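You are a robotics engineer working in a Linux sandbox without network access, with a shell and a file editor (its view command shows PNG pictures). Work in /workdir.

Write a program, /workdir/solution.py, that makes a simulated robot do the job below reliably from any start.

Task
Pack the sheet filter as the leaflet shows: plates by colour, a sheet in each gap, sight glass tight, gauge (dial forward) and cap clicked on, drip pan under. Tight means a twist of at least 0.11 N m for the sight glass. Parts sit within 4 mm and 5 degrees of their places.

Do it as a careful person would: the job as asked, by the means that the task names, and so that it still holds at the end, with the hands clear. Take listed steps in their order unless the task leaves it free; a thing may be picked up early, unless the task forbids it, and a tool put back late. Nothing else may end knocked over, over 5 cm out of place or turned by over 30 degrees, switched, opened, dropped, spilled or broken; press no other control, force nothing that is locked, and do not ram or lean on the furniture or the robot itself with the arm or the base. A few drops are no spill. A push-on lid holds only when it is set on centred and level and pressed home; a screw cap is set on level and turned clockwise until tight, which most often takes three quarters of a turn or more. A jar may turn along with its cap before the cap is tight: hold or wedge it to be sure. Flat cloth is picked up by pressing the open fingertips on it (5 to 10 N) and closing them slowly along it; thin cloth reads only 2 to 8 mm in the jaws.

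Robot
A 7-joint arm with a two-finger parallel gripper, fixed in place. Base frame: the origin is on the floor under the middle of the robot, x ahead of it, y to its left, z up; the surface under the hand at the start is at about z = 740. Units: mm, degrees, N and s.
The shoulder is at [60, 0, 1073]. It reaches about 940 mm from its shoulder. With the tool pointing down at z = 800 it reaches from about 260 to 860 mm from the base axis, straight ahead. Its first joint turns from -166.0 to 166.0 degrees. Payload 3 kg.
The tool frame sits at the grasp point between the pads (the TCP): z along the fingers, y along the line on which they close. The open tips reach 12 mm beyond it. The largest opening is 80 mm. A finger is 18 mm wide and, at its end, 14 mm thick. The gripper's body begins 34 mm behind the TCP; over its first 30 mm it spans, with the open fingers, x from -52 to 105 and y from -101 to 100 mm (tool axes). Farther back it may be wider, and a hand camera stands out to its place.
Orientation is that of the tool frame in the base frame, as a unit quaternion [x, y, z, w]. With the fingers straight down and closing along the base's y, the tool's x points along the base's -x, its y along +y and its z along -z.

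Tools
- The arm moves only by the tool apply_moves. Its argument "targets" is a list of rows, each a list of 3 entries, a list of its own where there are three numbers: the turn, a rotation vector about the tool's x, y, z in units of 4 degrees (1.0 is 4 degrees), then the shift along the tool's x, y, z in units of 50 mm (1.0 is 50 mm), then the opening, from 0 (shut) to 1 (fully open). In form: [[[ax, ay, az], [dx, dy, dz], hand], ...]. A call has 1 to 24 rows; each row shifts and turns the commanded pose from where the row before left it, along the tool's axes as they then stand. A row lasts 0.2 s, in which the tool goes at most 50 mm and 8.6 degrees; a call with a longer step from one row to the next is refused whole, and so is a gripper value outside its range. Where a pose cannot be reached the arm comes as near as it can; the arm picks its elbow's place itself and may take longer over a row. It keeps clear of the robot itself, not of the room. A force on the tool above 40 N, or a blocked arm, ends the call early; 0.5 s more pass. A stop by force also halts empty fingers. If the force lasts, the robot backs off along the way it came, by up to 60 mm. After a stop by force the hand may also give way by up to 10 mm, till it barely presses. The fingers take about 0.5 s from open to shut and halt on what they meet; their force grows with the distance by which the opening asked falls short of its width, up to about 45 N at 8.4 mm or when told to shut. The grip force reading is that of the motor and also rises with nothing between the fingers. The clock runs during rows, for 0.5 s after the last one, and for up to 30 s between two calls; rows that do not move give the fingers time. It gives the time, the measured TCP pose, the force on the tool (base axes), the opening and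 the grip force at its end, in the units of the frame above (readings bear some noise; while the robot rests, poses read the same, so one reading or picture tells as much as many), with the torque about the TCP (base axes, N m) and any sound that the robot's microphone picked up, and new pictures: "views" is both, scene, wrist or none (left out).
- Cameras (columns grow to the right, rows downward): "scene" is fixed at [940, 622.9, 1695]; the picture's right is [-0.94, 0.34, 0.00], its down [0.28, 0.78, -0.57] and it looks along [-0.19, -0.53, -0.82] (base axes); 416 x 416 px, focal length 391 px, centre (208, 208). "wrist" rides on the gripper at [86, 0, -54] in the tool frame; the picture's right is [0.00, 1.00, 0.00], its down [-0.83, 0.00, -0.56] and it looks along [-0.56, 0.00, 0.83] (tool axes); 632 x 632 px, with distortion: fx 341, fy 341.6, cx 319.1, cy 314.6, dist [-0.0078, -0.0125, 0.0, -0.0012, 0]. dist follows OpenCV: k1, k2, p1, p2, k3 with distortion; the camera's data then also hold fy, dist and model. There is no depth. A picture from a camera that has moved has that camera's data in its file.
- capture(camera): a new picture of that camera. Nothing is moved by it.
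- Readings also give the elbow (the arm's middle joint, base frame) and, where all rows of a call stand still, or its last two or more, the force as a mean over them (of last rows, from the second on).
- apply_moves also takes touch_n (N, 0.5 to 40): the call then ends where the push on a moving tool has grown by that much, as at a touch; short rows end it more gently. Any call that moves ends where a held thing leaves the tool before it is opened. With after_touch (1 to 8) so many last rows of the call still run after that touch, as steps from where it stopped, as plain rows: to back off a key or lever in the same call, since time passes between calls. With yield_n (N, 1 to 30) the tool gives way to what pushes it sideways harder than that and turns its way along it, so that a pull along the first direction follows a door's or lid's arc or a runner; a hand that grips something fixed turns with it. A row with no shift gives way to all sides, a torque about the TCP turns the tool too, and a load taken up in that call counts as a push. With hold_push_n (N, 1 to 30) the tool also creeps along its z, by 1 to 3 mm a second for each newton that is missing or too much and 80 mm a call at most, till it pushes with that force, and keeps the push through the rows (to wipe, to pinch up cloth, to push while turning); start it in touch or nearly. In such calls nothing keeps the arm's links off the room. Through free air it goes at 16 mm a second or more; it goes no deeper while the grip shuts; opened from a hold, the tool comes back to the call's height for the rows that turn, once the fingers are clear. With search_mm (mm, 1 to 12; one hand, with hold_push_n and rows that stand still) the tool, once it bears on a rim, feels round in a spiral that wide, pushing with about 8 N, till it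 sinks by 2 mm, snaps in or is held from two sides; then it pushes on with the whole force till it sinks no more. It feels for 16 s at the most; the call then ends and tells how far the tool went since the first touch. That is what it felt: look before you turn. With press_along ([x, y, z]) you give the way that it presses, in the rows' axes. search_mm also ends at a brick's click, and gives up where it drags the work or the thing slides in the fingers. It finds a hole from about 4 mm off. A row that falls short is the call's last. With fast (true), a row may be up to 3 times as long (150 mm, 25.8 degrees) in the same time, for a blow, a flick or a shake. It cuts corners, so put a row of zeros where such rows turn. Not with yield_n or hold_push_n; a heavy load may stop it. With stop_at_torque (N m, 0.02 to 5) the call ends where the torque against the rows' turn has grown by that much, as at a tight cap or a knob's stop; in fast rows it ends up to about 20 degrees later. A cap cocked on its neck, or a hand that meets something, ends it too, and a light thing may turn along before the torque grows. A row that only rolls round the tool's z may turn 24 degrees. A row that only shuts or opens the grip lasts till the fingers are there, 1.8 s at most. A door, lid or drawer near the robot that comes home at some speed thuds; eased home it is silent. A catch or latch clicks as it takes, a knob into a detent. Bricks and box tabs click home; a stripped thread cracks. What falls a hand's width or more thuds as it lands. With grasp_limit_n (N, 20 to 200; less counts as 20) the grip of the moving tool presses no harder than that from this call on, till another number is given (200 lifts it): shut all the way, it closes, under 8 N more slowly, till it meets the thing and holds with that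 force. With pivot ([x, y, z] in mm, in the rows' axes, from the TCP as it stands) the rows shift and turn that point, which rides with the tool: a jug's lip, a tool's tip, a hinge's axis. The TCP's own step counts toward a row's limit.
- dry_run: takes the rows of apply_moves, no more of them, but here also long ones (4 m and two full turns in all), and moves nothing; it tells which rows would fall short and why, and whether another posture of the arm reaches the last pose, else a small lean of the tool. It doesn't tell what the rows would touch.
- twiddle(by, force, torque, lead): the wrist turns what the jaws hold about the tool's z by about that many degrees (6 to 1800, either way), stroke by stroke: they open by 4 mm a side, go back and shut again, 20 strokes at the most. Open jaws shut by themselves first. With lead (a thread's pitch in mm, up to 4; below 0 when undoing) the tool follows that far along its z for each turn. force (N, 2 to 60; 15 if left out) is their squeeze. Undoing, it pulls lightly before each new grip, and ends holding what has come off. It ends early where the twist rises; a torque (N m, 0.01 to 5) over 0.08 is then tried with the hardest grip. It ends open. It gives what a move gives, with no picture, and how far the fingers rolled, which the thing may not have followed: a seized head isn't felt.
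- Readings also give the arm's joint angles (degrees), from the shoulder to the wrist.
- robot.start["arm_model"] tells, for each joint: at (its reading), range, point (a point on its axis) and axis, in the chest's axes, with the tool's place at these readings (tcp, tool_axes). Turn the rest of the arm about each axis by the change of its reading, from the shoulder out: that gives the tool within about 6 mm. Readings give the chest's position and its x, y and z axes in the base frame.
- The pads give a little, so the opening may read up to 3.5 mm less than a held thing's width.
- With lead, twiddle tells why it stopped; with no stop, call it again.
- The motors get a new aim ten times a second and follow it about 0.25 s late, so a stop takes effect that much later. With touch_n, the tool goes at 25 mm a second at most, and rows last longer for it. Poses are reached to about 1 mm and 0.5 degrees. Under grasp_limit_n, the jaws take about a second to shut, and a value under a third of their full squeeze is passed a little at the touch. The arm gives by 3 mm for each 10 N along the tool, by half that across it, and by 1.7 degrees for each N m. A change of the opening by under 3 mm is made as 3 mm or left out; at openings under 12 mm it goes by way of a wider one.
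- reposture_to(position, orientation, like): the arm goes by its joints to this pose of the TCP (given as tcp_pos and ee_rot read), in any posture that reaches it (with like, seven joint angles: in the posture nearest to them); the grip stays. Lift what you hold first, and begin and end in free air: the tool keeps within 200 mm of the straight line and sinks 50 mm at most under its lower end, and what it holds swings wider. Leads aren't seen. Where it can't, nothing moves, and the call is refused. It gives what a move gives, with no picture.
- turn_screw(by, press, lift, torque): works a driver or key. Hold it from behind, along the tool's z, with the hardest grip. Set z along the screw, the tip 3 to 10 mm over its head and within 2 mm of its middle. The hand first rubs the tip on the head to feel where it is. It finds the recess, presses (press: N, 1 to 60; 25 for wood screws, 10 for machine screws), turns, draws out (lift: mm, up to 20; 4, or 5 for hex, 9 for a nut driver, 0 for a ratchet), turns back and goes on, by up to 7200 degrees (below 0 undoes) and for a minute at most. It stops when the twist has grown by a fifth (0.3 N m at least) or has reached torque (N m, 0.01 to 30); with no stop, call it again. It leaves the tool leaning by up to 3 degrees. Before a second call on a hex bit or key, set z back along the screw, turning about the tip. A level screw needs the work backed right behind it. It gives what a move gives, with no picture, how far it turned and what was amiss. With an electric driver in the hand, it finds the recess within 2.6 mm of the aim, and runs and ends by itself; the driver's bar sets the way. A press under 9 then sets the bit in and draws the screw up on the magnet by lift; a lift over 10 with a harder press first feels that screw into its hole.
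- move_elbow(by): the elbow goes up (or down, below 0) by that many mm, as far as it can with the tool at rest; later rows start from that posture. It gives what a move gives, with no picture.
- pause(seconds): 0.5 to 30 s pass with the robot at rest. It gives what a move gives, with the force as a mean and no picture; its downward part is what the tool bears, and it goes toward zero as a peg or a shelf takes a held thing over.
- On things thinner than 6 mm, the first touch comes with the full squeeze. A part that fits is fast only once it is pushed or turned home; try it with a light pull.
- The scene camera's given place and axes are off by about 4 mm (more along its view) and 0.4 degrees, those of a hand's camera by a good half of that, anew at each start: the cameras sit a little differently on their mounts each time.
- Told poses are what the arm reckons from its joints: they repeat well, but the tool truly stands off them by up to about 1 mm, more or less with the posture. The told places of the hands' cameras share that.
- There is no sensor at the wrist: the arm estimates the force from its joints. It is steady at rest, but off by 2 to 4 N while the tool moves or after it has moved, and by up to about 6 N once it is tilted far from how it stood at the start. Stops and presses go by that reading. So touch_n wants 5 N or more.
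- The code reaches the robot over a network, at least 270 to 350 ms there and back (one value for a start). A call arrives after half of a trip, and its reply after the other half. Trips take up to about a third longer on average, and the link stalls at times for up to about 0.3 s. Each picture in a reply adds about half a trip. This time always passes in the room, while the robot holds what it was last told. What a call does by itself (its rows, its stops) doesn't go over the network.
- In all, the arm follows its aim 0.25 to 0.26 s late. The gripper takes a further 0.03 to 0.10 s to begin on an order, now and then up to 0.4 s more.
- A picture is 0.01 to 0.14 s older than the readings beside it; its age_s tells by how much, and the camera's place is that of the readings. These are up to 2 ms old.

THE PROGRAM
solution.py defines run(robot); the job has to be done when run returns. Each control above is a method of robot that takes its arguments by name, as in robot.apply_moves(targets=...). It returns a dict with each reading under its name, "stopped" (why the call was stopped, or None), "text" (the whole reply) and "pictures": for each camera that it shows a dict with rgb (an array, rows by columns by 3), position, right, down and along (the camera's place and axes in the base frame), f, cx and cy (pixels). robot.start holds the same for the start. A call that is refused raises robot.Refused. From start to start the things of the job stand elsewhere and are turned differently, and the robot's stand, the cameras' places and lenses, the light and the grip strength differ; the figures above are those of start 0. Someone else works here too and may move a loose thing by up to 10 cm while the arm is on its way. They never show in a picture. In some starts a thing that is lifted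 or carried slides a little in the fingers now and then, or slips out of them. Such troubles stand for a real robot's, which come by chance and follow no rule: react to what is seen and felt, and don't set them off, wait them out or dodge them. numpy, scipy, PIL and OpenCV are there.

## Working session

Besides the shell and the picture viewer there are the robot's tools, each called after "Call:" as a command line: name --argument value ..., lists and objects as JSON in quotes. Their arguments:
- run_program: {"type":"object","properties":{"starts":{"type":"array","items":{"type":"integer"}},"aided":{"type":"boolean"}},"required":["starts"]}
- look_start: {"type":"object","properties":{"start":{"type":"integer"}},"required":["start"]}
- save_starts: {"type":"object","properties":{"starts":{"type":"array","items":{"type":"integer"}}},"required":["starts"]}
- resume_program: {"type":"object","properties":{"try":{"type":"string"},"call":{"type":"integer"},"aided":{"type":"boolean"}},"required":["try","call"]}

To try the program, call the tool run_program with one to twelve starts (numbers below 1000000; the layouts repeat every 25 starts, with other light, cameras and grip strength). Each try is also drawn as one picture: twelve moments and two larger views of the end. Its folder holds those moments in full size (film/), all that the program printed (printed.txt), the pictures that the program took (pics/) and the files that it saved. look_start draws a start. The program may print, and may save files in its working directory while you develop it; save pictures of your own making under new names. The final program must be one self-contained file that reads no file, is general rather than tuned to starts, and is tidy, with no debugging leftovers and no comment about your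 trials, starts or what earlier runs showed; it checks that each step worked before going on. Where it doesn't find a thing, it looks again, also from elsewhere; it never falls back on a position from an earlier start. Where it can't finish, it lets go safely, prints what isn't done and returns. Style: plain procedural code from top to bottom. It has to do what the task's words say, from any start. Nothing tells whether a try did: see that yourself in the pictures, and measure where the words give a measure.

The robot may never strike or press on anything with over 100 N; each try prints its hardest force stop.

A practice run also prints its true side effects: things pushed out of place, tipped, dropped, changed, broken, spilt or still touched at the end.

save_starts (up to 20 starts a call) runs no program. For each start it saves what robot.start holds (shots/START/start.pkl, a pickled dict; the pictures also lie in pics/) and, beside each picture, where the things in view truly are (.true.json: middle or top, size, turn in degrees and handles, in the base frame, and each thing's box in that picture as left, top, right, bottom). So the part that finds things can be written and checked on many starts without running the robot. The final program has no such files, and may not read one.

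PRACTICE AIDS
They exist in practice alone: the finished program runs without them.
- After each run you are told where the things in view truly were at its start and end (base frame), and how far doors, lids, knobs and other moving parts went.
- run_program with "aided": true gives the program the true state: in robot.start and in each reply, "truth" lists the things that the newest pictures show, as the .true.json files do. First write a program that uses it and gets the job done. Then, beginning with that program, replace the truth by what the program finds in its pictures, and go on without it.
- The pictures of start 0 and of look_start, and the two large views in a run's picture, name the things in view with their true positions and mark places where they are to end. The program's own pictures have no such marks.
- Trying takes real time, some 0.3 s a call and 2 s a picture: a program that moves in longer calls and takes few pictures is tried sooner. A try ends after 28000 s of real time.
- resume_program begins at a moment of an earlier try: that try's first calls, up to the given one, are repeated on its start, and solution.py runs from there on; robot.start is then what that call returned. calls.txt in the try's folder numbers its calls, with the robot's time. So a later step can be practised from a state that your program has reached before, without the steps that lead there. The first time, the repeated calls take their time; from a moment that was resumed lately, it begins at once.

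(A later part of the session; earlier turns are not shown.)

```bash
cd /workdir; wc -l dev/src/*.py dev/*.py; cat dev/src/a_geometry.py dev/src/b_shapes.py
```

```text
  114 dev/src/a_geometry.py
   46 dev/src/b_shapes.py
  134 dev/src/c_arm.py
   97 dev/src/d_motion.py
   64 dev/src/e_pictures.py
   40 dev/ba.py
   22 dev/fr.py
   24 dev/geo.py
   81 dev/lib.py
   27 dev/m1.py
   15 dev/m2.py
   22 dev/m3.py
   29 dev/m4.py
  455 dev/main.py
   10 dev/mont.py
   57 dev/pfit.py
   22 dev/rec.py
  181 dev/vis.py
 1440 total
"""Packs the sheet filter in the order of its leaflet.

Every thing has a model made of convex solids. A thing is found by its colours,
and its pose is then refined by fitting the model's edges to the hand camera's
pictures. The same models keep the arm clear of the things on the table.

Units are mm, degrees and N. A pose is a 4 x 4 matrix in the base frame. The
filter's own x runs from its inlet to its outlet, and its front faces -y.
"""
import cv2
import numpy as np
from scipy.spatial import ConvexHull
from scipy.spatial.transform import Rotation

X, Y, Z = np.eye(3)


class Trouble(Exception):
    """A step that did not work."""


# ---------------------------------------------------------------- geometry

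def unit(v):
    v = np.asarray(v, float)
    return v / (np.linalg.norm(v, axis=-1, keepdims=True) + 1e-12)


def turn(axis, degrees):
    return Rotation.from_rotvec(unit(axis) * degrees, degrees=True).as_matrix()


def rotation_vector(axes):
    return Rotation.from_matrix(axes).as_rotvec(degrees=True)


def pose(position=(0, 0, 0), axes=np.eye(3)):
    T = np.eye(4)
    T[:3, :3], T[:3, 3] = axes, position
    return T


def flat(x, y, z, yaw=0):
    return pose((x, y, z), turn(Z, yaw))


def inverse(T):
    return pose(-T[:3, :3].T @ T[:3, 3], T[:3, :3].T)


def carry(T, points):
    return np.asarray(points, float) @ T[:3, :3].T + T[:3, 3]


def raised(T, height):
    return pose(height * Z) @ T


def yaw_of(T):
    return np.degrees(np.arctan2(T[1, 0], T[0, 0]))


def angle_between(a, b):
    return np.degrees(np.arccos(np.clip(unit(a) @ unit(b), -1, 1)))


def apart(A, B):
    """Distance and angle between two poses."""
    return (np.linalg.norm(A[:3, 3] - B[:3, 3]),
            np.linalg.norm(rotation_vector(A[:3, :3].T @ B[:3, :3])))


def between(A, B, share):
    swing = rotation_vector(A[:3, :3].T @ B[:3, :3])
    return pose(A[:3, 3] + share * (B[:3, 3] - A[:3, 3]),
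                A[:3, :3] @ turn(swing, share * np.linalg.norm(swing)))


def box(x0, x1, y0, y1, z0, z1):
    return np.array([(x, y, z) for x in (x0, x1) for y in (y0, y1) for z in (z0, z1)], float)


def rod(radius, start, end, sides=24):
    along = unit(np.subtract(end, start))
    across = unit(np.cross(along, X if abs(along[0]) < 0.9 else Y))
    t = np.linspace(0, 2 * np.pi, sides, endpoint=False)[:, None]
    ring = radius * (np.cos(t) * across + np.sin(t) * np.cross(along, across))
    return np.vstack([ring + start, ring + end])


def post(radius, z0, z1, x=0, y=0, sides=24):
    return rod(radius, (x, y, z0), (x, y, z1), sides)


def make_shape(solids, spacing=4.0):
    """A model from (colour, corners) of convex solids: their faces, and points along their edges."""
    faces, edges = [], []
    for _, corners in solids:
        hull = ConvexHull(corners)
        faces.append(np.unique(hull.equations.round(5), axis=0))
        for face, neighbours in enumerate(hull.neighbors):
            for i, other in enumerate(neighbours):
                n1, n2 = hull.equations[face, :3], hull.equations[other, :3]
                if other > face and n1 @ n2 < 0.9999:
                    a, b = corners[np.delete(hull.simplices[face], i)]
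                    count = max(1, int(np.linalg.norm(b - a) / spacing))
                    for t in (np.arange(count) + 0.5) / count:
                        edges.append([a + t * (b - a), unit(b - a), n1, n2])
    at, along, n1, n2 = np.array(edges).transpose(1, 0, 2)
    corners = np.vstack([corners for _, corners in solids])
    middle = (corners.min(0) + corners.max(0)) / 2
    return dict(solids=solids, faces=faces, at=at, along=along, n1=n1, n2=n2, corners=corners,
                middle=middle, radius=np.linalg.norm(corners - middle, axis=1).max())


# ---------------------------------------------------------------- the things

def filter_solids():
    solids = [("grey", box(-55, 55, 73.5, 77, 0, 12)),
              ("grey", post(11.2, 92, 128.5, x=-114)), (None, post(6, 127.5, 128.55, x=-114)),
              ("grey", post(10.2, 92, 108.6, x=114)), ("grey", post(8.2, 108.6, 123, x=114))]
    for s in (-1, 1):
        solids += [("green", np.vstack([box(s * 55.2, s * 79, -80, 80, 0, 141),
                                        box(s * 58.1, s * 77.4, -77.1, 77.1, 141, 144.3)])),
                   ("green", box(s * 79, s * 101.2, -57.6, 57.6, 0, 5.6)),
                   (None, box(-55, 55, s * 63.2, s * 71.8, 100, 116)),
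                   (None, box(-55, 55, s * 32, s * 38, 29, 40)),
                   (None, rod(9, (s * 79, 0, 92), (s * 128, 0, 92))),
                   (None, rod(4.5, (s * 128, 0, 92), (s * 146, 0, 92)))]
        solids += [(None, np.vstack([box(x - 8.2, x + 8.2, s * 63.2, s * 71.8, 116, 127),
                                     box(x - 6, x + 6, s * 66.3, s * 71.8, 127, 131.5)]))
                   for x in (-26, 0, 26)]
    return solids


def plate_solids(colour):
    return [(colour, np.vstack([box(-9.9, 9.9, -59.6, 59.6, 0, 101.2), box(-6.9, 6.9, -59.6, 59.6, 101.2, 104.3)])),
            (colour, box(-4.1, 4.1, -76, 76, 82, 93.6)), (colour, box(-3.5, 3.5, -14.6, 14.6, 104.3, 126))]


def pan_solids():
    rim = np.array([(-52, -50.5), (52, -50.5), (52, 84), (43, 93), (-43, 93), (-52, 84)])
    return [("grey", np.array([(x, y, z) for x, y in rim for z in (0, 18.3)])),
            ("grey", box(-12, 12, -93, -50.5, 0, 3.3)), ("black", post(8.8, 3.3, 29.3, y=-81.2))]


FILTER = make_shape(filter_solids())
PLATES = {colour: make_shape(plate_solids(colour)) for colour in ("red", "blue")}
SHEET = make_shape([("white", box(-2, 2, -60, 60, 0, 120))], 1.3)
PAN = make_shape(pan_solids())
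GAUGE = make_shape([("black", rod(24.7, (0, -10.8, 52), (0, 10.8, 52), 32)),
                    ("white", rod(22.7, (0, -10.9, 52), (0, -10, 52), 32)),
                    ("brass", post(4.4, 1, 13.4)), ("brass", post(8.8, 13.4, 20.8, sides=6)),
                    ("brass", post(4.6, 20.8, 28))], 3)
GLASS = make_shape([("grey", post(16, 0, 13)), ("grey", post(14, 13, 56.5)),
                    ("grey", post(16, 56.5, 65.3)), ("brass", post(3.8, 65.3, 78))], 3)
CAP = make_shape([("yellow", post(10.8, 0, 19))], 3)
BOARD = make_shape([("pale", box(-27.8, 27.8, -104.7, 104.7, 0, 8)),
                    ("pale", post(13.8, 8, 23.6, y=-72.1)), (None, post(5.4, 22.6, 23.65, y=-72.1))])
```

```bash
cd /workdir; cat dev/src/c_arm.py dev/src/d_motion.py dev/src/e_pictures.py
```

```text
# ---------------------------------------------------------------- the arm's model

def make_arm(start):
    """Joint axes of the arm, and spheres that cover its links, in the posture of the start."""
    told, chest = start["arm_model"], pose(start["chest position"], np.array(start["chest axes"]).T)
    point, axis = carry(chest, told["point"]), unit(np.array(told["axis"]) @ chest[:3, :3].T)
    spheres = [(2, point[2] - d * axis[2], 65) for d in (20, 100, 180)]
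    spheres += [(3, point[3] + s * axis[3], 58) for s in (-45, 45)]
    spheres += [(4, point[4] - d * axis[4], 60) for d in (210, 275, 340)]
    spheres += [(4, point[4] - d * axis[4] + s * axis[5], 47) for d in (0, 70, 140) for s in (-52, 0, 52)]
    link, centre, radius = map(np.array, zip(*spheres))
    return dict(at=np.array(told["at"]), limits=np.array(told["range"]), point=point, axis=axis,
                cross=np.cross(axis[:, None], -np.eye(3)), link=link, centre=centre, radius=radius,
                tool=chest @ pose(told["tcp"], Rotation.from_matrix(np.array(told["tool_axes"]).T).as_matrix()))


def hand_spheres(opening):
    """Rows of x, y, z and radius that cover the hand, in the tool frame."""
    rows = [(0, y, -53, 20) for y in np.linspace(-83, 83, 11)]
    rows += [(0, y, -80, 31) for y in np.linspace(-70, 70, 5)]
    rows += [(0, 0, z, 47) for z in (-135, -175, -215)] + [(0, -68, -128, 28), (0, 88, -108, 14)]
    rows += [(-45, y, z, 8) for y in (-10, 10) for z in (-48, -60, -72)]
    rows += [(92, y, -62, 17) for y in (-4, 4)] + [(65, 0, -74, 10), (45, 0, -82, 10)]
    for side in (-1, 1):
        rows += [(x, side * (opening / 2 + y), z, 2) for x in (-7, 7) for y in (2, 7, 12) for z in (10, 2, -7)]
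        rows += [(x, side * (opening / 2 + y), z, 6) for x in (-5, 5) for y, z in ((15, -16), (20, -27))]
    return np.array(rows, float)


def link_poses(arm, joints):
    """How each link has moved since the start, for postures of shape (n, 7)."""
    angle = np.radians(joints - arm["at"])[..., None, None]
    axes = np.eye(3) + np.sin(angle) * arm["cross"] + (1 - np.cos(angle)) * (arm["cross"] @ arm["cross"])
    links = np.zeros(joints.shape + (4, 4))
    links[..., :3, :3], links[..., 3, 3] = axes, 1
    links[..., :3, 3] = arm["point"] - (axes @ arm["point"][..., None])[..., 0]
    for i in range(1, 7):
        links[:, i] = links[:, i - 1] @ links[:, i]
    return links


def tool_poses(arm, joints):
    return link_poses(arm, joints)[:, 6] @ arm["tool"]


def plain_postures(arm, targets):
    """Rough elbow-up postures for tool poses, from which to begin solving."""
    wrist = targets[:, :3, 3] - 200 * targets[:, :3, 2] - arm["point"][0]
    bearing = np.degrees(np.arctan2(wrist[:, 1], wrist[:, 0]))
    x, z = targets[:, :3, 0], targets[:, :3, 2]
    level = x - (z - Z) * (x[:, 2:] / (z[:, 2:] - 1.001))
    roll = bearing + 180 - np.degrees(np.arctan2(level[:, 1], level[:, 0]))
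    middle = arm["limits"][6].mean()
    joints = np.tile([0.0, 15, 0, 100, 0, 65, 0], (len(targets), 1))
    joints[:, 0], joints[:, 6] = bearing, (roll - middle + 180) % 360 - 180 + middle
    return joints


def solve_joints(arm, targets, joints, rounds):
    """Postures for tool poses, with the elbow kept upright, and whether each pose is reached."""
    low, high = arm["limits"].T + [[7], [-7]]
    low[3] = 40
    for k in range(rounds + 1):
        links = link_poses(arm, joints)
        tool = links[:, 6] @ arm["tool"]
        shift = targets[:, :3, 3] - tool[:, :3, 3]
        twist = np.cross(tool[:, :3, :3], targets[:, :3, :3], axis=1).sum(2) / 2
        if k == rounds:
            aligned = np.abs(tool - targets)[:, :3, :3].max((1, 2)) < 0.01
            return joints, aligned & (np.linalg.norm(shift, axis=1) < 1)
        axis = (links[..., :3, :3] @ arm["axis"][..., None])[..., 0]
        point = (links[..., :3, :3] @ arm["point"][..., None])[..., 0] + links[..., :3, 3]
        rates = np.concatenate([np.cross(axis, tool[:, None, :3, 3] - point) / 300, axis], 2)
        pull = np.zeros_like(joints)
        pull[:, 2] = -np.radians(joints[:, 2]) * (0.5 if k < rounds - 8 else 0)
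        missing = np.hstack([shift / 300, twist])[..., None] - rates.mT @ pull[..., None]
        step = pull + (rates @ np.linalg.solve(rates.mT @ rates + 3e-4 * np.eye(6), missing))[..., 0]
        step *= np.minimum(1, 0.4 / (np.abs(step).max(1, keepdims=True) + 1e-9))
        joints = np.clip(joints + np.degrees(step), low, high)


def distance_to(things, points):
    """For each point, a lower bound of its distance from the things (exact enough up to 120 mm)."""
    nearest = np.full(len(points), 120.0)
    for shape, T in things:
        local = carry(inverse(T), points)
        near = np.flatnonzero(np.linalg.norm(local - shape["middle"], axis=1) < shape["radius"] + 120)
        local = local[near]
        for (_, corners), faces in zip(shape["solids"], shape["faces"]):
            outside = np.maximum(np.maximum(corners.min(0) - local, local - corners.max(0)), 0)
            rough = np.linalg.norm(outside, axis=1)
            close = np.flatnonzero(rough < nearest[near])
            exact = (local[close] @ faces[:, :3].T + faces[:, 3]).max(1)
            nearest[near[close]] = np.minimum(nearest[near[close]],
                                              np.where(rough[close] > 0, np.maximum(rough[close], exact), exact))
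    return nearest


def clearance(job, joints, opening, skip=(), load=None):
    """Room round the arm in each posture. Fingers need less of it than the hand, and the hand less than the links."""
    arm, hand = job["arm"], hand_spheres(opening)
    hand[:, 3] += np.where(hand[:, 3] > 6, 2, 0)
    if load is not None:
        hand = np.vstack([hand, np.c_[load, np.zeros(len(load))]])
    links = link_poses(arm, joints)
    tool, own = links[:, 6] @ arm["tool"], links[:, arm["link"]]
    centres = np.concatenate([(own[..., :3, :3] @ arm["centre"][..., None])[..., 0] + own[..., :3, 3],
                              hand[:, :3] @ tool[:, :3, :3].mT + tool[:, None, :3, 3]], 1)
    things = [thing for name, thing in job["things"].items() if name not in skip]
    room = np.minimum(distance_to(things, centres.reshape(-1, 3)).reshape(centres.shape[:2]),
                      centres[..., 2] - job["floor"])
    return (room - np.r_[arm["radius"] + 8, hand[:, 3]]).min(1)


def rate_paths(job, paths, opening, skip=(), need=1.0, load=None):
    """The cost of following each list of tool poses (infinite if it can't be done), and its first posture."""
    arm, paths = job["arm"], np.asarray(paths)
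    cost, first = np.full(len(paths), np.inf), np.zeros((len(paths), 7))
    alive, joints, worst = np.arange(len(paths)), plain_postures(arm, paths[:, 0]), np.zeros(len(paths))
    for k in range(paths.shape[1]):
        joints, reached = solve_joints(arm, paths[alive, k], joints, 12 if k else 30)
        alive, joints = alive[reached], joints[reached]
        room = clearance(job, joints, opening, skip, load) - need
        alive, joints, room = alive[room > 0], joints[room > 0], room[room > 0]
        if k == 0:
            first[alive] = joints
        to_limit = np.minimum(joints - arm["limits"][:, 0], arm["limits"][:, 1] - joints).min(1)
        strain = (np.maximum(0, 25 - to_limit) * 2 + np.maximum(0, 60 - joints[:, 3]) * 1.5
                  + np.maximum(0, 20 - np.abs(joints[:, 5])) * 2 + np.abs(joints[:, 4]) * 0.1)
        worst[alive] = np.maximum(worst[alive], strain + 40 / (1 + room / 3))
    cost[alive] = worst[alive]
    return cost, first


# ---------------------------------------------------------------- moving

def tool_pose(job):
    return pose(job["reply"]["tcp_pos"], Rotation.from_quat(job["reply"]["ee_rot"]).as_matrix())


def width(job):
    return job["reply"]["grip_width"]


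def send(job, rows, **options):
    job["reply"] = job["robot"].apply_moves(targets=rows, **options)
    return job["reply"]["stopped"]


def rest_rows(job, count):
    return [[[0, 0, 0], [0, 0, 0], job["hand"]]] * count


def line_rows(job, start, goal, step, swing=8.0):
    """Rows along the straight line between two tool poses."""
    distance, angle = apart(start, goal)
    count = int(max(distance / step, angle / swing)) + 1
    stops = [between(start, goal, k / count) for k in range(count + 1)]
    moves = [inverse(a) @ b for a, b in zip(stops, stops[1:])]
    return [[(rotation_vector(m[:3, :3]) / 4).tolist(), (m[:3, 3] / 50).tolist(), job["hand"]] for m in moves]


def slide(job, goal, step=30.0, **options):
    """Moves the tool along a straight line. Gives the reason if it was stopped."""
    rows = line_rows(job, tool_pose(job), goal, step)
    for k in range(0, len(rows), 24):
        stopped = send(job, rows[k:k + 24], **options)
        if stopped:
            return stopped
    return None


def set_opening(job, opening, **options):
    job["hand"] = float(np.clip(opening / 80, 0, 1))
    send(job, rest_rows(job, 2), **options)


def carried_points(job):
    """Points on the held thing, in the tool frame."""
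    if job["held"] is None:
        return None
    shape, grip = job["held"]
    return carry(grip, np.vstack([shape["corners"][::3], shape["at"][::len(shape["at"]) // 40]]))


def plan_route(job, goal):
    """Postures by way of which the arm gets to a posture, swung up from the shoulder where things are in its way."""
    start = np.array(job["reply"]["joint angles"])
    up = -np.eye(7)[1]
    routes = [[start, goal]]
    for lift in (8, 16, 26, 38):
        routes += [[start, (start + goal) / 2 + lift * up, goal], [start, goal + lift * up, goal],
                   [start, start + lift * up, goal], [start, start + lift * up, goal + lift * up, goal]]
    best, most = None, -np.inf
    for route in routes:
        joints = np.vstack([np.linspace(a, b, int(np.abs(b - a).max() / 2.5) + 3) for a, b in zip(route, route[1:])])
        room = clearance(job, joints, width(job), load=carried_points(job))
        swept = np.linalg.norm(np.diff(tool_poses(job["arm"], joints)[:, :3, 3], axis=0), axis=1)
        gone = np.r_[0, swept.cumsum()]
        wanted = np.minimum(25, np.minimum(room[0] + 0.2 * gone, room[-1] + 0.2 * (gone[-1] - gone)))
        if (room - wanted).min() > -3:
            return route[1:]
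        if room.min() > most:
            best, most = route[1:], room.min()
    if most < 0:
        raise Trouble("no free way for the arm")
    return best


def swing_to(job, joints, goal=None, splits=3):
    """One move by the joints; made in halves if the robot refuses it whole."""
    goal = tool_poses(job["arm"], joints[None])[0] if goal is None else goal
    try:
        job["reply"] = job["robot"].reposture_to(position=goal[:3, 3].tolist(), like=joints.tolist(),
                                                 orientation=Rotation.from_matrix(goal[:3, :3]).as_quat().tolist())
    except job["robot"].Refused as refusal:
        if splits == 0:
            raise Trouble(f"the arm can't get there ({refusal})")
        swing_to(job, (joints + job["reply"]["joint angles"]) / 2, splits=splits - 1)
        swing_to(job, joints, goal, splits - 1)


def travel(job, goal, joints):
    """Brings the tool to a pose, in the given posture, clear of all that is known to be on the table."""
    route = plan_route(job, joints)
    for stop in route:
        swing_to(job, stop, goal if stop is route[-1] else None)
        if job["reply"]["stopped"]:
            raise Trouble(f"the arm was stopped on its way ({job['reply']['stopped']})")


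# ---------------------------------------------------------------- pictures

def make_view(picture, correction=np.eye(4)):
    axes = np.array([picture["right"], picture["down"], picture["along"]], float).T
    told = pose(picture["position"], Rotation.from_matrix(axes).as_matrix())
    image = cv2.GaussianBlur(picture["rgb"].astype(np.float32), (0, 0), 0.7)
    image *= 190 / np.percentile(image.max(2), 85)
    return dict(told=told, eye=told @ correction, image=image, size=len(image), blind=[],
                focal=np.array([picture["f"], picture.get("fy", picture["f"])]),
                centre=np.array([picture["cx"], picture["cy"]]) - 0.5, distortion=picture.get("dist", [0] * 5))


def finger_shape(opening):
    solids = [box(-22, 22, -104, 104, -110, -32)]
    for s in (-1, 1):
        inner = s * opening / 2
        solids += [box(-10.5, 10.5, inner - s, inner + s * 15.5, -11, 13.5),
                   np.vstack([box(-10.5, 10.5, inner + s * 5, inner + s * 17, -9, -8),
                              box(-13, 13, inner + s * 12, inner + s * 28, -26, -25)]),
                   box(-13, 13, inner + s * 6, inner + s * 28, -40, -23)]
    return make_shape([(None, corners) for corners in solids], 100)


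def take_picture(job):
    reply = job["robot"].capture(camera="wrist")
    view = make_view(reply["pictures"]["wrist"], job["correction"])
    view["tool"] = view["told"] @ inverse(job["mount"])
    view["blind"] = [(finger_shape(width(job)), view["tool"])]
    return view


def project(view, points):
    local = carry(inverse(view["eye"]), points)
    x, y = np.moveaxis(np.clip(local[..., :2] / np.maximum(local[..., 2:], 1), -1.6, 1.6), -1, 0)
    k1, k2, p1, p2, k3 = view["distortion"]
    r = x * x + y * y
    scale = 1 + r * (k1 + r * (k2 + r * k3))
    u = x * scale + 2 * p1 * x * y + p2 * (r + 2 * x * x)
    v = y * scale + p1 * (r + 2 * y * y) + 2 * p2 * x * y
    return np.stack([u, v], -1) * view["focal"] + view["centre"]


def look_at(job, target, distances, bearing=0, pitch=65, skip=()):
    """Takes a picture of a point from the best pose near the wanted distance, bearing and pitch.

    The bearing is that of the camera's gaze, counted from the direction in which the arm reaches."""
    target = np.asarray(target, float)
    outward = np.degrees(np.arctan2(*(target - job["arm"]["point"][0])[1::-1]))
    poses, penalty = [], []
    for rank, distance in enumerate(distances):
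        for aside in (0, -20, 20, -45, 45, -75, 75):
            for steeper in (0, -12, 12, -24, -36):
                gaze = turn(Z, outward + bearing + aside) @ turn(Y, pitch + steeper)
                axes = gaze @ np.array([Y, Z, X]).T @ turn(X, -9)
                poses.append([pose(target - distance * gaze[:, 0], axes) @ inverse(job["mount"])])
                penalty.append(12 * rank + 0.4 * abs(aside) + 0.7 * abs(steeper))
    cost, joints = rate_paths(job, poses, width(job), skip, need=15, load=carried_points(job))
    best = np.argmin(cost + penalty)
    if np.isinf(cost[best]):
        raise Trouble("no pose to look from")
    travel(job, poses[best][0], joints[best])
    return take_picture(job)
```

```bash
cd /workdir; cat dev/vis.py; cat dev/rec.py; cat solution.py; cat dev/build.sh
```

```text
import numpy as np, cv2
from scipy.spatial import ConvexHull
from scipy.spatial.transform import Rotation

X, Y, Z = np.eye(3)

def unit(v):
    v = np.asarray(v, float)
    return v / np.linalg.norm(v, axis=-1, keepdims=True)

def turn(axis, degrees):
    return Rotation.from_rotvec(unit(axis) * degrees, degrees=True).as_matrix()

def pose(position=(0, 0, 0), axes=np.eye(3)):
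    T = np.eye(4)
    T[:3, :3], T[:3, 3] = axes, position
    return T

def flat(x, y, z, yaw):
    return pose((x, y, z), turn(Z, yaw))

def inverse(T):
    return pose(-T[:3, :3].T @ T[:3, 3], T[:3, :3].T)

def carry(T, points):
    return np.asarray(points, float) @ T[:3, :3].T + T[:3, 3]

def yaw_of(T):
    return np.degrees(np.arctan2(T[1, 0], T[0, 0]))

def box(x0, x1, y0, y1, z0, z1):
    return np.array([(x, y, z) for x in (x0, x1) for y in (y0, y1) for z in (z0, z1)], float)

def rod(radius, start, end, sides=32):
    along = unit(np.subtract(end, start))
    a = unit(np.cross(along, X if abs(along[0]) < 0.9 else Y))
    t = np.linspace(0, 2 * np.pi, sides, endpoint=False)[:, None]
    ring = radius * (np.cos(t) * a + np.sin(t) * np.cross(along, a))
    return np.vstack([ring + start, ring + end])

def model(solids, spacing=4.0):
    hulls, edges = [], []
    for k, corners in enumerate(solids):
        hull = ConvexHull(corners)
        hulls.append(np.unique(hull.equations.round(5), axis=0))
        for f, neighbours in enumerate(hull.neighbors):
            for i, g in enumerate(neighbours):
                n1, n2 = hull.equations[f, :3], hull.equations[g, :3]
                if g > f and n1 @ n2 < 0.9999:
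                    a, b = corners[np.delete(hull.simplices[f], i)]
                    count = max(1, int(np.linalg.norm(b - a) / spacing))
                    for t in (np.arange(count) + 0.5) / count:
                        edges.append([*(a + t * (b - a)), *unit(b - a), *n1, *n2, k])
    e = np.array(edges)
    return dict(solids=solids, hulls=hulls, at=e[:, :3], along=e[:, 3:6], n1=e[:, 6:9], n2=e[:, 9:12], own=e[:,12].astype(int))

def hidden(shape, T, points, eye, margin=0.3):
    back = inverse(T)
    points, eye = carry(back, points), carry(back, eye)
    out = np.zeros(len(points), bool)
    for planes in shape["hulls"]:
        here = points @ planes[:, :3].T + planes[:, 3] + margin
        there = planes[:, :3] @ eye + planes[:, 3] + margin
        with np.errstate(divide="ignore", invalid="ignore"):
            t = here / (here - there)
        enter = np.where(here > there, t, 0).max(1)
        leave = np.where(here < there, t, 1).min(1)
        out |= np.maximum(enter, 0) < np.minimum(leave, 1)
    return out

def project(view, points):
    c = carry(inverse(view["eye"]), points)
    depth = np.maximum(c[..., 2], 1.0)
    x, y = np.clip(c[..., 0] / depth, -1.5, 1.5), np.clip(c[..., 1] / depth, -1.5, 1.5)
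    k1, k2, p1, p2, k3 = view["dist"]
    r = x * x + y * y
    s = 1 + r * (k1 + r * (k2 + r * k3))
    u = x * s + 2 * p1 * x * y + p2 * (r + 2 * x * x)
    v = y * s + p1 * (r + 2 * y * y) + 2 * p2 * x * y
    return np.stack([u, v], -1) * view["f"] + view["centre"]

def sample(image, uv):
    m = uv.reshape(len(uv), -1, 2).astype(np.float32)
    out = cv2.remap(image, m, None, cv2.INTER_LINEAR, borderMode=cv2.BORDER_REPLICATE)
    return out.reshape(uv.shape[:-1] + image.shape[2:])

def mkview(p, fix=np.eye(4)):
    told = pose(p['position'], Rotation.from_matrix(np.array([p['right'], p['down'], p['along']], float).T).as_matrix())
    return dict(told=told, eye=told @ fix, f=np.array([p['f'], p.get('fy', p['f'])]), centre=np.array([p['cx'], p['cy']])+OFF, dist=p.get('dist', [0]*5),
                image=cv2.GaussianBlur(p['rgb'].astype(np.float32), (0, 0), 0.6), rgb=p['rgb'], size=p['rgb'].shape[0], wrist='dist' in p)
OFF=0.0
def fingers(w):
    s=[]
    for k in (1,-1):
        s+=[box(-11,11,k*(w/2-2),k*(w/2+16),-11,14), np.vstack([box(-11,11,k*(w/2+5),k*(w/2+17),-9,-8),box(-13,13,k*(w/2+12),k*(w/2+28),-26,-25)]), box(-13,13,k*(w/2+6),k*(w/2+28),-40,-23)]
    return model(s+[box(-24,24,-104,104,-110,-32)],50)
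MOUNT=pose((85.7,0,-54.6),np.array([[0,1,0],[-.8271,0,-.562],[-.562,0,.8271]]).T)
OPEN=fingers(80)
def outline(view, shape, T, others=()):
    eye = view["eye"][:3, 3]
    sight = unit(carry(inverse(T), eye) - shape["at"])
    f1, f2 = (sight * shape["n1"]).sum(1), (sight * shape["n2"]).sum(1)
    sharp = (shape["n1"] * shape["n2"]).sum(1) < 0.9
    pick = np.flatnonzero((f1 * f2 < 0) | (sharp & (np.minimum(f1, f2) > 0.12)))
    points = carry(T, shape["at"][pick])
    uv = project(view, points)
    keep = ((uv > 6) & (uv < view["size"] - 7)).all(1)
    for other, at in [(shape, T), *others] + ([(OPEN, view['told']@inverse(MOUNT))] if view['wrist'] else []):
        keep &= ~hidden(other, at, points, eye)
    return pick[keep]

def find_edges(view, points, along, reach):
    uv = project(view, points)
    tangent = project(view, points + along) - uv
    tangent /= np.linalg.norm(tangent, axis=1, keepdims=True) + 1e-9
    normal = tangent[:, ::-1] * (1, -1)
    steps = np.arange(-reach - 1, reach + 1.01, 0.5)
    line = uv[:, None] + steps[:, None] * normal[:, None]
    profile = sum(sample(view["image"], line + s * tangent[:, None]) for s in (-1.5, 0, 1.5)) / 3
    slope = np.linalg.norm(profile[:, 2:] - profile[:, :-2], axis=2)
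    left, mid, right = slope[:, :-2], slope[:, 1:-1], slope[:, 2:]
    steps = steps[2:-2]
    merit = np.where((mid >= left) & (mid > right), np.sqrt(mid) * np.exp(-(steps / reach) ** 2), 0)
    rows, best = np.arange(len(uv)), merit.argmax(1)
    a, b, c = left[rows, best], mid[rows, best], right[rows, best]
    offset = steps[best] + 0.25 * np.clip((a - c) / np.minimum(a - 2 * b + c, -1e-6), -2, 2)
    weight = np.where(merit[rows, best] > 0, np.clip((b - 3) / 12, 0, 1), 0)
    gradient = np.stack([((project(view, points + 0.1 * e) - uv) * normal).sum(1) * 10 for e in np.eye(3)], 1)
    return offset, weight, gradient

def fit(views, shape, T, free=(1,1,0,0,0,1), cal=False, reaches=(8,6,4,3,2,2,2), others=(), fix=None):
    fix=np.eye(4) if fix is None else fix
    for reach in reaches:
        J,r,w=[],[],[]
        for v in views:
            if v['wrist']: v['eye']=v['told']@fix
            k=outline(v,shape,T,others)
            if not len(k): continue
            P=carry(T,shape['at'][k]); o,ww,g=find_edges(v,P,shape['along'][k]@T[:3,:3].T,reach)
            Rc=v['eye'][:3,:3]
            J.append(np.hstack([g,np.cross(P-T[:3,3],g),-g@Rc,-np.cross(P-v['eye'][:3,3],g)@Rc]));r.append(o);w.append(ww)
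        J,r,w=np.vstack(J),np.hstack(r),np.hstack(w)
        m=np.r_[free,[cal]*6].astype(bool); d=np.zeros(12)
        for _ in range(5):
            e=r-J@d; W=w/(1+(e/(reach*.25))**2)
            d[m]=np.linalg.solve((J[:,m].T*W)@J[:,m]+1e-3*np.eye(m.sum()),(J[:,m].T*W)@r)
        T=pose(T[:3,3]+d[:3],Rotation.from_rotvec(d[3:6]).as_matrix()@T[:3,:3]); fix=fix@pose(d[6:9],Rotation.from_rotvec(d[9:]).as_matrix())
    for v in views:
        if v['wrist']: v['eye']=v['told']@fix
    e=r-J@d
    return T,fix,dict(n=len(r),good=round(float((w*(abs(e)<1)).mean()),2),med=round(float(np.median(abs(e[w>.5]))),3))

def draw(v,items,s=1,crop=None,others=()):
    im=cv2.resize(np.ascontiguousarray(v['rgb'][:,:,::-1]),None,fx=s,fy=s,interpolation=cv2.INTER_CUBIC); al=[]
    for shape,T in items:
        k=outline(v,shape,T,[i for i in items if i[0] is not shape or i[1] is not T])
        uv=project(v,carry(T,shape['at'][k])); al.append(uv)
        for u in (uv+.5)*s-.5: cv2.circle(im,tuple((u*16).astype(int)),12 if s>1.5 else 6,(0,255,0),-1,cv2.LINE_AA,4)
    return im
def orth(v,T,o,ex,ey,w,h,res):
    g=np.stack(np.meshgrid(np.arange(w)*res,np.arange(h)*res),-1)
    P=carry(T,np.array(o,float)+g[...,:1]*np.array(ex,float)+g[...,1:]*np.array(ey,float))
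    m=project(v,P).astype(np.float32)
    return cv2.remap(v['rgb'],m,None,cv2.INTER_CUBIC)[:,:,::-1].copy()
def edge_report(views,shape,T,others=(),reach=3):
    # per straight edge: perpendicular offset in the model's axes
    D={}
    for v in views:
        k=outline(v,shape,T,others)
        if not len(k): continue
        o,w,g=find_edges(v,carry(T,shape['at'][k]),shape['along'][k]@T[:3,:3].T,reach); g=g@T[:3,:3]
        for i,kk in enumerate(k):
            a=shape['along'][kk]; p=shape['at'][kk]; key=(shape['own'][kk],tuple(np.round(abs(a),1)),tuple(np.round(p-a*(a@p),1)))
            D.setdefault(key,[]).append([*g[i],o[i],w[i]])
    for key,L in sorted(D.items()):
        L=np.array(L)
        if L[:,4].sum()<8: continue
        d=np.zeros(3)
        for _ in range(8):
            W=L[:,4]/(1+((L[:,3]-L[:,:3]@d)/.6)**2); d=np.linalg.solve((L[:,:3].T*W)@L[:,:3]+.5*np.eye(3),(L[:,:3].T*W)@L[:,3])
        print(key[0],np.array(key[1]),np.array(key[2]),'->',np.round(np.array(key[2])+d,1),'n',int(W.sum()))
import pickle,time
class Rec:
    def __init__(s,robot):
        s.r=robot; s.start=robot.start; s.Refused=robot.Refused; s.n=0; s.f=open('log.pkl','wb'); pickle.dump(('start',{},robot.start),s.f); s.t0=time.time(); s.txt=open('log.txt','w')
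    def __getattr__(s,name):
        def call(**kw):
            try: r=getattr(s.r,name)(**kw)
            except s.Refused as e:
                print('   refused',name,e,file=s.txt,flush=True); pickle.dump((name,kw,str(e)),s.f); raise
            s.n+=1; pickle.dump((name,kw,r),s.f); s.f.flush()
            if name!='capture':
                extra=[l for l in r['text'].split('\n') if not l.startswith(('t:','tcp_pos','ee_rot','ft_force','wrist_torque','grip_width','grasp_force','joint a','elbow','chest','joints allow'))]
                print(f"  [{s.n}] {r.get('t')} {name[:5]} n{len(kw.get('targets',[]))}",{k:v for k,v in kw.items() if k not in('targets','position','orientation','like')} or '',r.get('tcp_pos'),'F',r.get('ft_force'),'w',r.get('grip_width'),r.get('grasp_force'),'q',[round(x) for x in r.get('joint angles',[])],*extra,file=s.txt,flush=True)
            else: print(f"  [{s.n}] capture {kw['camera']}",file=s.txt,flush=True)
            return r
        return call
def read(path):
    out=[]
    with open(path+'/log.pkl','rb') as f:
        while True:
            try: out.append(pickle.load(f))
            except EOFError: return out
import sys,os,pickle,time
sys.path.insert(0,'/workdir/dev')
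from main import *
from rec import Rec
def run(robot):
    t0=time.time()
    robot=Rec(robot); s=int(os.getcwd().split('start')[-1])%25
    F=pickle.load(open('/workdir/dev/frames.pkl','rb'))[s]; F=flat(*F[:3,3],round(yaw_of(F)/45)*45)
    job=dict(robot=robot,reply=robot.start,arm=make_arm(robot.start),things={},floor=1005,held=None,hand=1.0,correction=np.eye(4))
    job['mount']=inverse(tool_pose(job))@make_view(robot.start['pictures']['wrist'])['told']
    look_at(job,carry(F,(0,0,90)),(330,380),0,70)
    look_at(job,carry(F,(0,0,90)),(290,330),-75,65)
    look_at(job,carry(F,(0,0,90)),(290,330),75,65)
    look_at(job,carry(F,(-260,0,60)),(430,480),0,72)
    look_at(job,carry(F,(290,0,20)),(450,500),0,72)
    look_at(job,carry(F,(340,-30,20)),(380,430),-60,65)
    print('real',time.time()-t0)
#!/bin/bash
cd /workdir/dev; cat src/*.py > main.py
```

```bash
cd /workdir; cat dev/mont.py; cat dev/fr.py; ls runs; ls runs/007_start0 runs/007_start0/pics; cat shots/0/pics/000_scene.true.json | head -c 2500; ls shots/0 shots/0/pics
```

```text
import sys,pickle,cv2,numpy as np
# usage: mont.py out cols size files...
out,cols,sz=sys.argv[1],int(sys.argv[2]),int(sys.argv[3])
ims=[]
for f in sys.argv[4:]:
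    im=pickle.load(open(f,'rb'))['rgb'][:,:,::-1] if f.endswith('pkl') else cv2.imread(f)
    im=cv2.resize(np.ascontiguousarray(im),(sz,sz*im.shape[0]//im.shape[1]),interpolation=cv2.INTER_CUBIC if sz>im.shape[1] else cv2.INTER_AREA)
    cv2.putText(im,'/'.join(f.split('/')[-3:])[-34:],(3,14),0,0.45,(0,255,255),1); ims.append(im)
while len(ims)%cols: ims.append(ims[0]*0)
cv2.imwrite(out,np.vstack([np.hstack(ims[i:i+cols]) for i in range(0,len(ims),cols)]))
from pfit import *
import pickle,json,time
F=model([box(s*55,s*79,-80,80,0,142) for s in (-1,1)]+[box(-55,55,s*63,s*72,100,125) for s in (-1,1)])
out={}
for s in range(25):
    d=pickle.load(open(f'../shots/{s}/start.pkl','rb')); v=mkview(d['pictures']['scene'])
    im=cv2.GaussianBlur(v['rgb'].astype(np.float32),(0,0),1)+3; R,G,B=im[...,0],im[...,1],im[...,2]
    m=((G>R*1.03)&(G>B*.95)&(B>G*.55)).astype(np.float32)
    g=np.stack(np.meshgrid(np.arange(200,1000,8),np.arange(-700,700,8)),-1).reshape(-1,2); g=g[np.hypot(*g.T)<900]
    pos=np.array([(x,y,z) for x in (-67,67) for y in (-70,-25,25,70) for z in (20,80,135)]); neg=np.array([(150*np.cos(a),150*np.sin(a),60) for a in np.arange(12)*np.pi/6])
    best=(-9,)
    for yaw in range(0,180,5):
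        P=np.r_[pos,neg]@turn(Z,yaw).T+np.c_[g,np.full(len(g),740)][:,None]; e=sample(m,project(v,P)); sc=e[:,:len(pos)].mean(1)-e[:,len(pos):].mean(1)
        if sc.max()>best[0]: best=(sc.max(),*g[sc.argmax()],yaw)
    T,_,q=fit([v],F,flat(best[1],best[2],740,best[3]),reaches=(6,5,4,3,2,2))
    tr={}
    for c in ('scene','wrist'):
        for t in json.load(open(f'../shots/{s}/pics/000_{c}.true.json'))['things']: tr[t['name']]=t
    if carry(inverse(T),tr['drip pan']['centre'])[0]<0: T=T@flat(0,0,0,180)
    out[s]=T; L=lambda n: (np.r_[carry(inverse(T),tr[n]['centre'])[:2],(tr[n]['yaw']-yaw_of(T)+180)%360-180].astype(int) if n in tr else None)
    print(s,round(best[0],2),T[:2,3].astype(int),int(yaw_of(T)),int(np.hypot(T[0,3]-60,T[1,3])),q['good'],'robot',carry(inverse(T),(60,0,0))[:2].astype(int),*[n[:4]+str(L(n)) for n in ('leaflet','outlet plate','filter sheet','drip pan','pressure gauge','vent cap')])
pickle.dump(out,open('frames.pkl','wb'))
002_start1
004_start2
005_start2
006_start9
007_start0
007_start1
007_start7
008_start10
008_start11
008_start12
008_start13
008_start2
008_start3
008_start4
008_start5
008_start6
008_start8
008_start9
009_start14
009_start15
009_start16
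009_start17
009_start18
009_start19
009_start20
009_start21
009_start22
009_start23
009_start24
runs/007_start0:
calls.txt
film
film.png
log.pkl
pics
printed.txt
solution.py

runs/007_start0/pics:
000_scene.json
000_scene.png
000_wrist.json
000_wrist.png
002_wrist.json
002_wrist.png
005_wrist.json
005_wrist.png
009_wrist.json
009_wrist.png
011_wrist.json
011_wrist.png
014_wrist.json
014_wrist.png
016_wrist.json
016_wrist.png
{"time_s": 0.0, "things": [{"name": "inlet plate", "centre": [532.0, -252.0, 813.0], "size": [20.0, 152.0, 126.0], "yaw": 98.0, "tilt": 0, "foot_top_z": [750.0, 876.0], "box": [214, 101, 256, 139]}, {"name": "outlet plate", "centre": [518.0, -153.0, 813.0], "size": [20.0, 152.0, 126.0], "yaw": 98.0, "tilt": 0, "foot_top_z": [750.0, 876.0], "box": [230, 120, 273, 159]}, {"name": "inlet plate", "centre": [525.0, -203.0, 813.0], "size": [20.0, 152.0, 126.0], "yaw": 98.0, "tilt": 0, "foot_top_z": [750.0, 876.0], "box": [222, 111, 264, 149]}, {"name": "outlet plate", "centre": [510.0, -104.0, 813.0], "size": [20.0, 152.0, 126.0], "yaw": 98.0, "tilt": 0, "foot_top_z": [750.0, 876.0], "box": [238, 130, 282, 168]}, {"name": "filter sheet", "centre": [809.0, -257.0, 810.0], "size": [4.0, 120.0, 120.0], "yaw": 77.0, "tilt": 0, "foot_top_z": [750.0, 870.0], "box": [130, 123, 171, 135]}, {"name": "filter sheet", "centre": [818.0, -220.0, 810.0], "size": [4.0, 120.0, 120.0], "yaw": 77.0, "tilt": 0, "foot_top_z": [750.0, 870.0], "box": [130, 132, 174, 156]}, {"name": "filter sheet", "centre": [826.0, -183.0, 810.0], "size": [4.0, 120.0, 120.0], "yaw": 77.0, "tilt": 0, "foot_top_z": [750.0, 870.0], "box": [131, 141, 173, 154]}, {"name": "filter sheet", "centre": [834.0, -146.0, 810.0], "size": [4.0, 120.0, 120.0], "yaw": 77.0, "tilt": 0, "foot_top_z": [750.0, 870.0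], "box": [131, 150, 176, 175]}, {"name": "filter sheet", "centre": [842.0, -109.0, 810.0], "size": [4.0, 120.0, 120.0], "yaw": 77.0, "tilt": 0, "foot_top_z": [750.0, 870.0], "box": [131, 160, 177, 191]}, {"name": "drip pan", "centre": [791.0, 313.0, 755.0], "size": [104.0, 186.0, 30.0], "yaw": 76.0, "tilt": 0, "foot_top_z": [740.0, 770.0], "box": [186, 285, 263, 333]}, {"name": "pressure gauge", "centre": [838.0, 453.0, 790.0], "size": [50.0, 22.0, 77.0], "yaw": 76.0, "tilt": 0, "foot_top_z": [752.0, 829.0], "box": [221, 353, 234, 379]}, {"name": "sight glass", "centre": [775.0, 454.0, 763.0], "size": [32.0, 32.0, 78.0], "yaw": 151.0, "tilt": 86, "foot_top_z": [740.0, 785.0], "box": [241, 342, 264, 378]}, {"name": "vent cap", "centre": [695.0, 489.0, 757.0], "size": [22.0, 22.0, 19.0], "yaw": 76.0, "tilt": 0, "foot_top_z": [748.0, 767.0], "box": [284, 358, 295, 370]}, {"name": "leaflet", "centre": [450.0, 321.0, 873.0], "size": [420.0, 193.0, 265.0], "yaw": 92.0, "tilt": 0, "foot_top_z": [740.0, 1005.0], "box": [275, 151, 416, 360]}, {"name": "oak stave", "centre": [652.0, 581.0, 800.0], "size": [28.0, 10.0, 1shots/0:
pics
start.pkl

shots/0/pics:
000_scene.json
000_scene.png
000_scene.true.json
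000_wrist.json
000_wrist.png
000_wrist.true.json
```

View /workdir/start0/pics/000_scene.png

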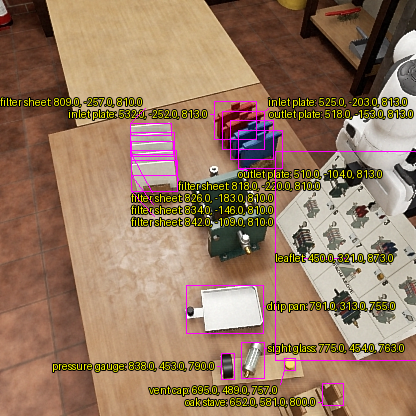

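```bash
cd /workdir; python3 dev/mont.py view/a.png 3 500 $(ls runs/007_start0/pics/0*_wrist.png | tail -6); python3 dev/mont.py view/b.png 3 500 $(ls runs/009_start19/pics/0*_wrist.png | tail -6)
```

```text
(no output)
```

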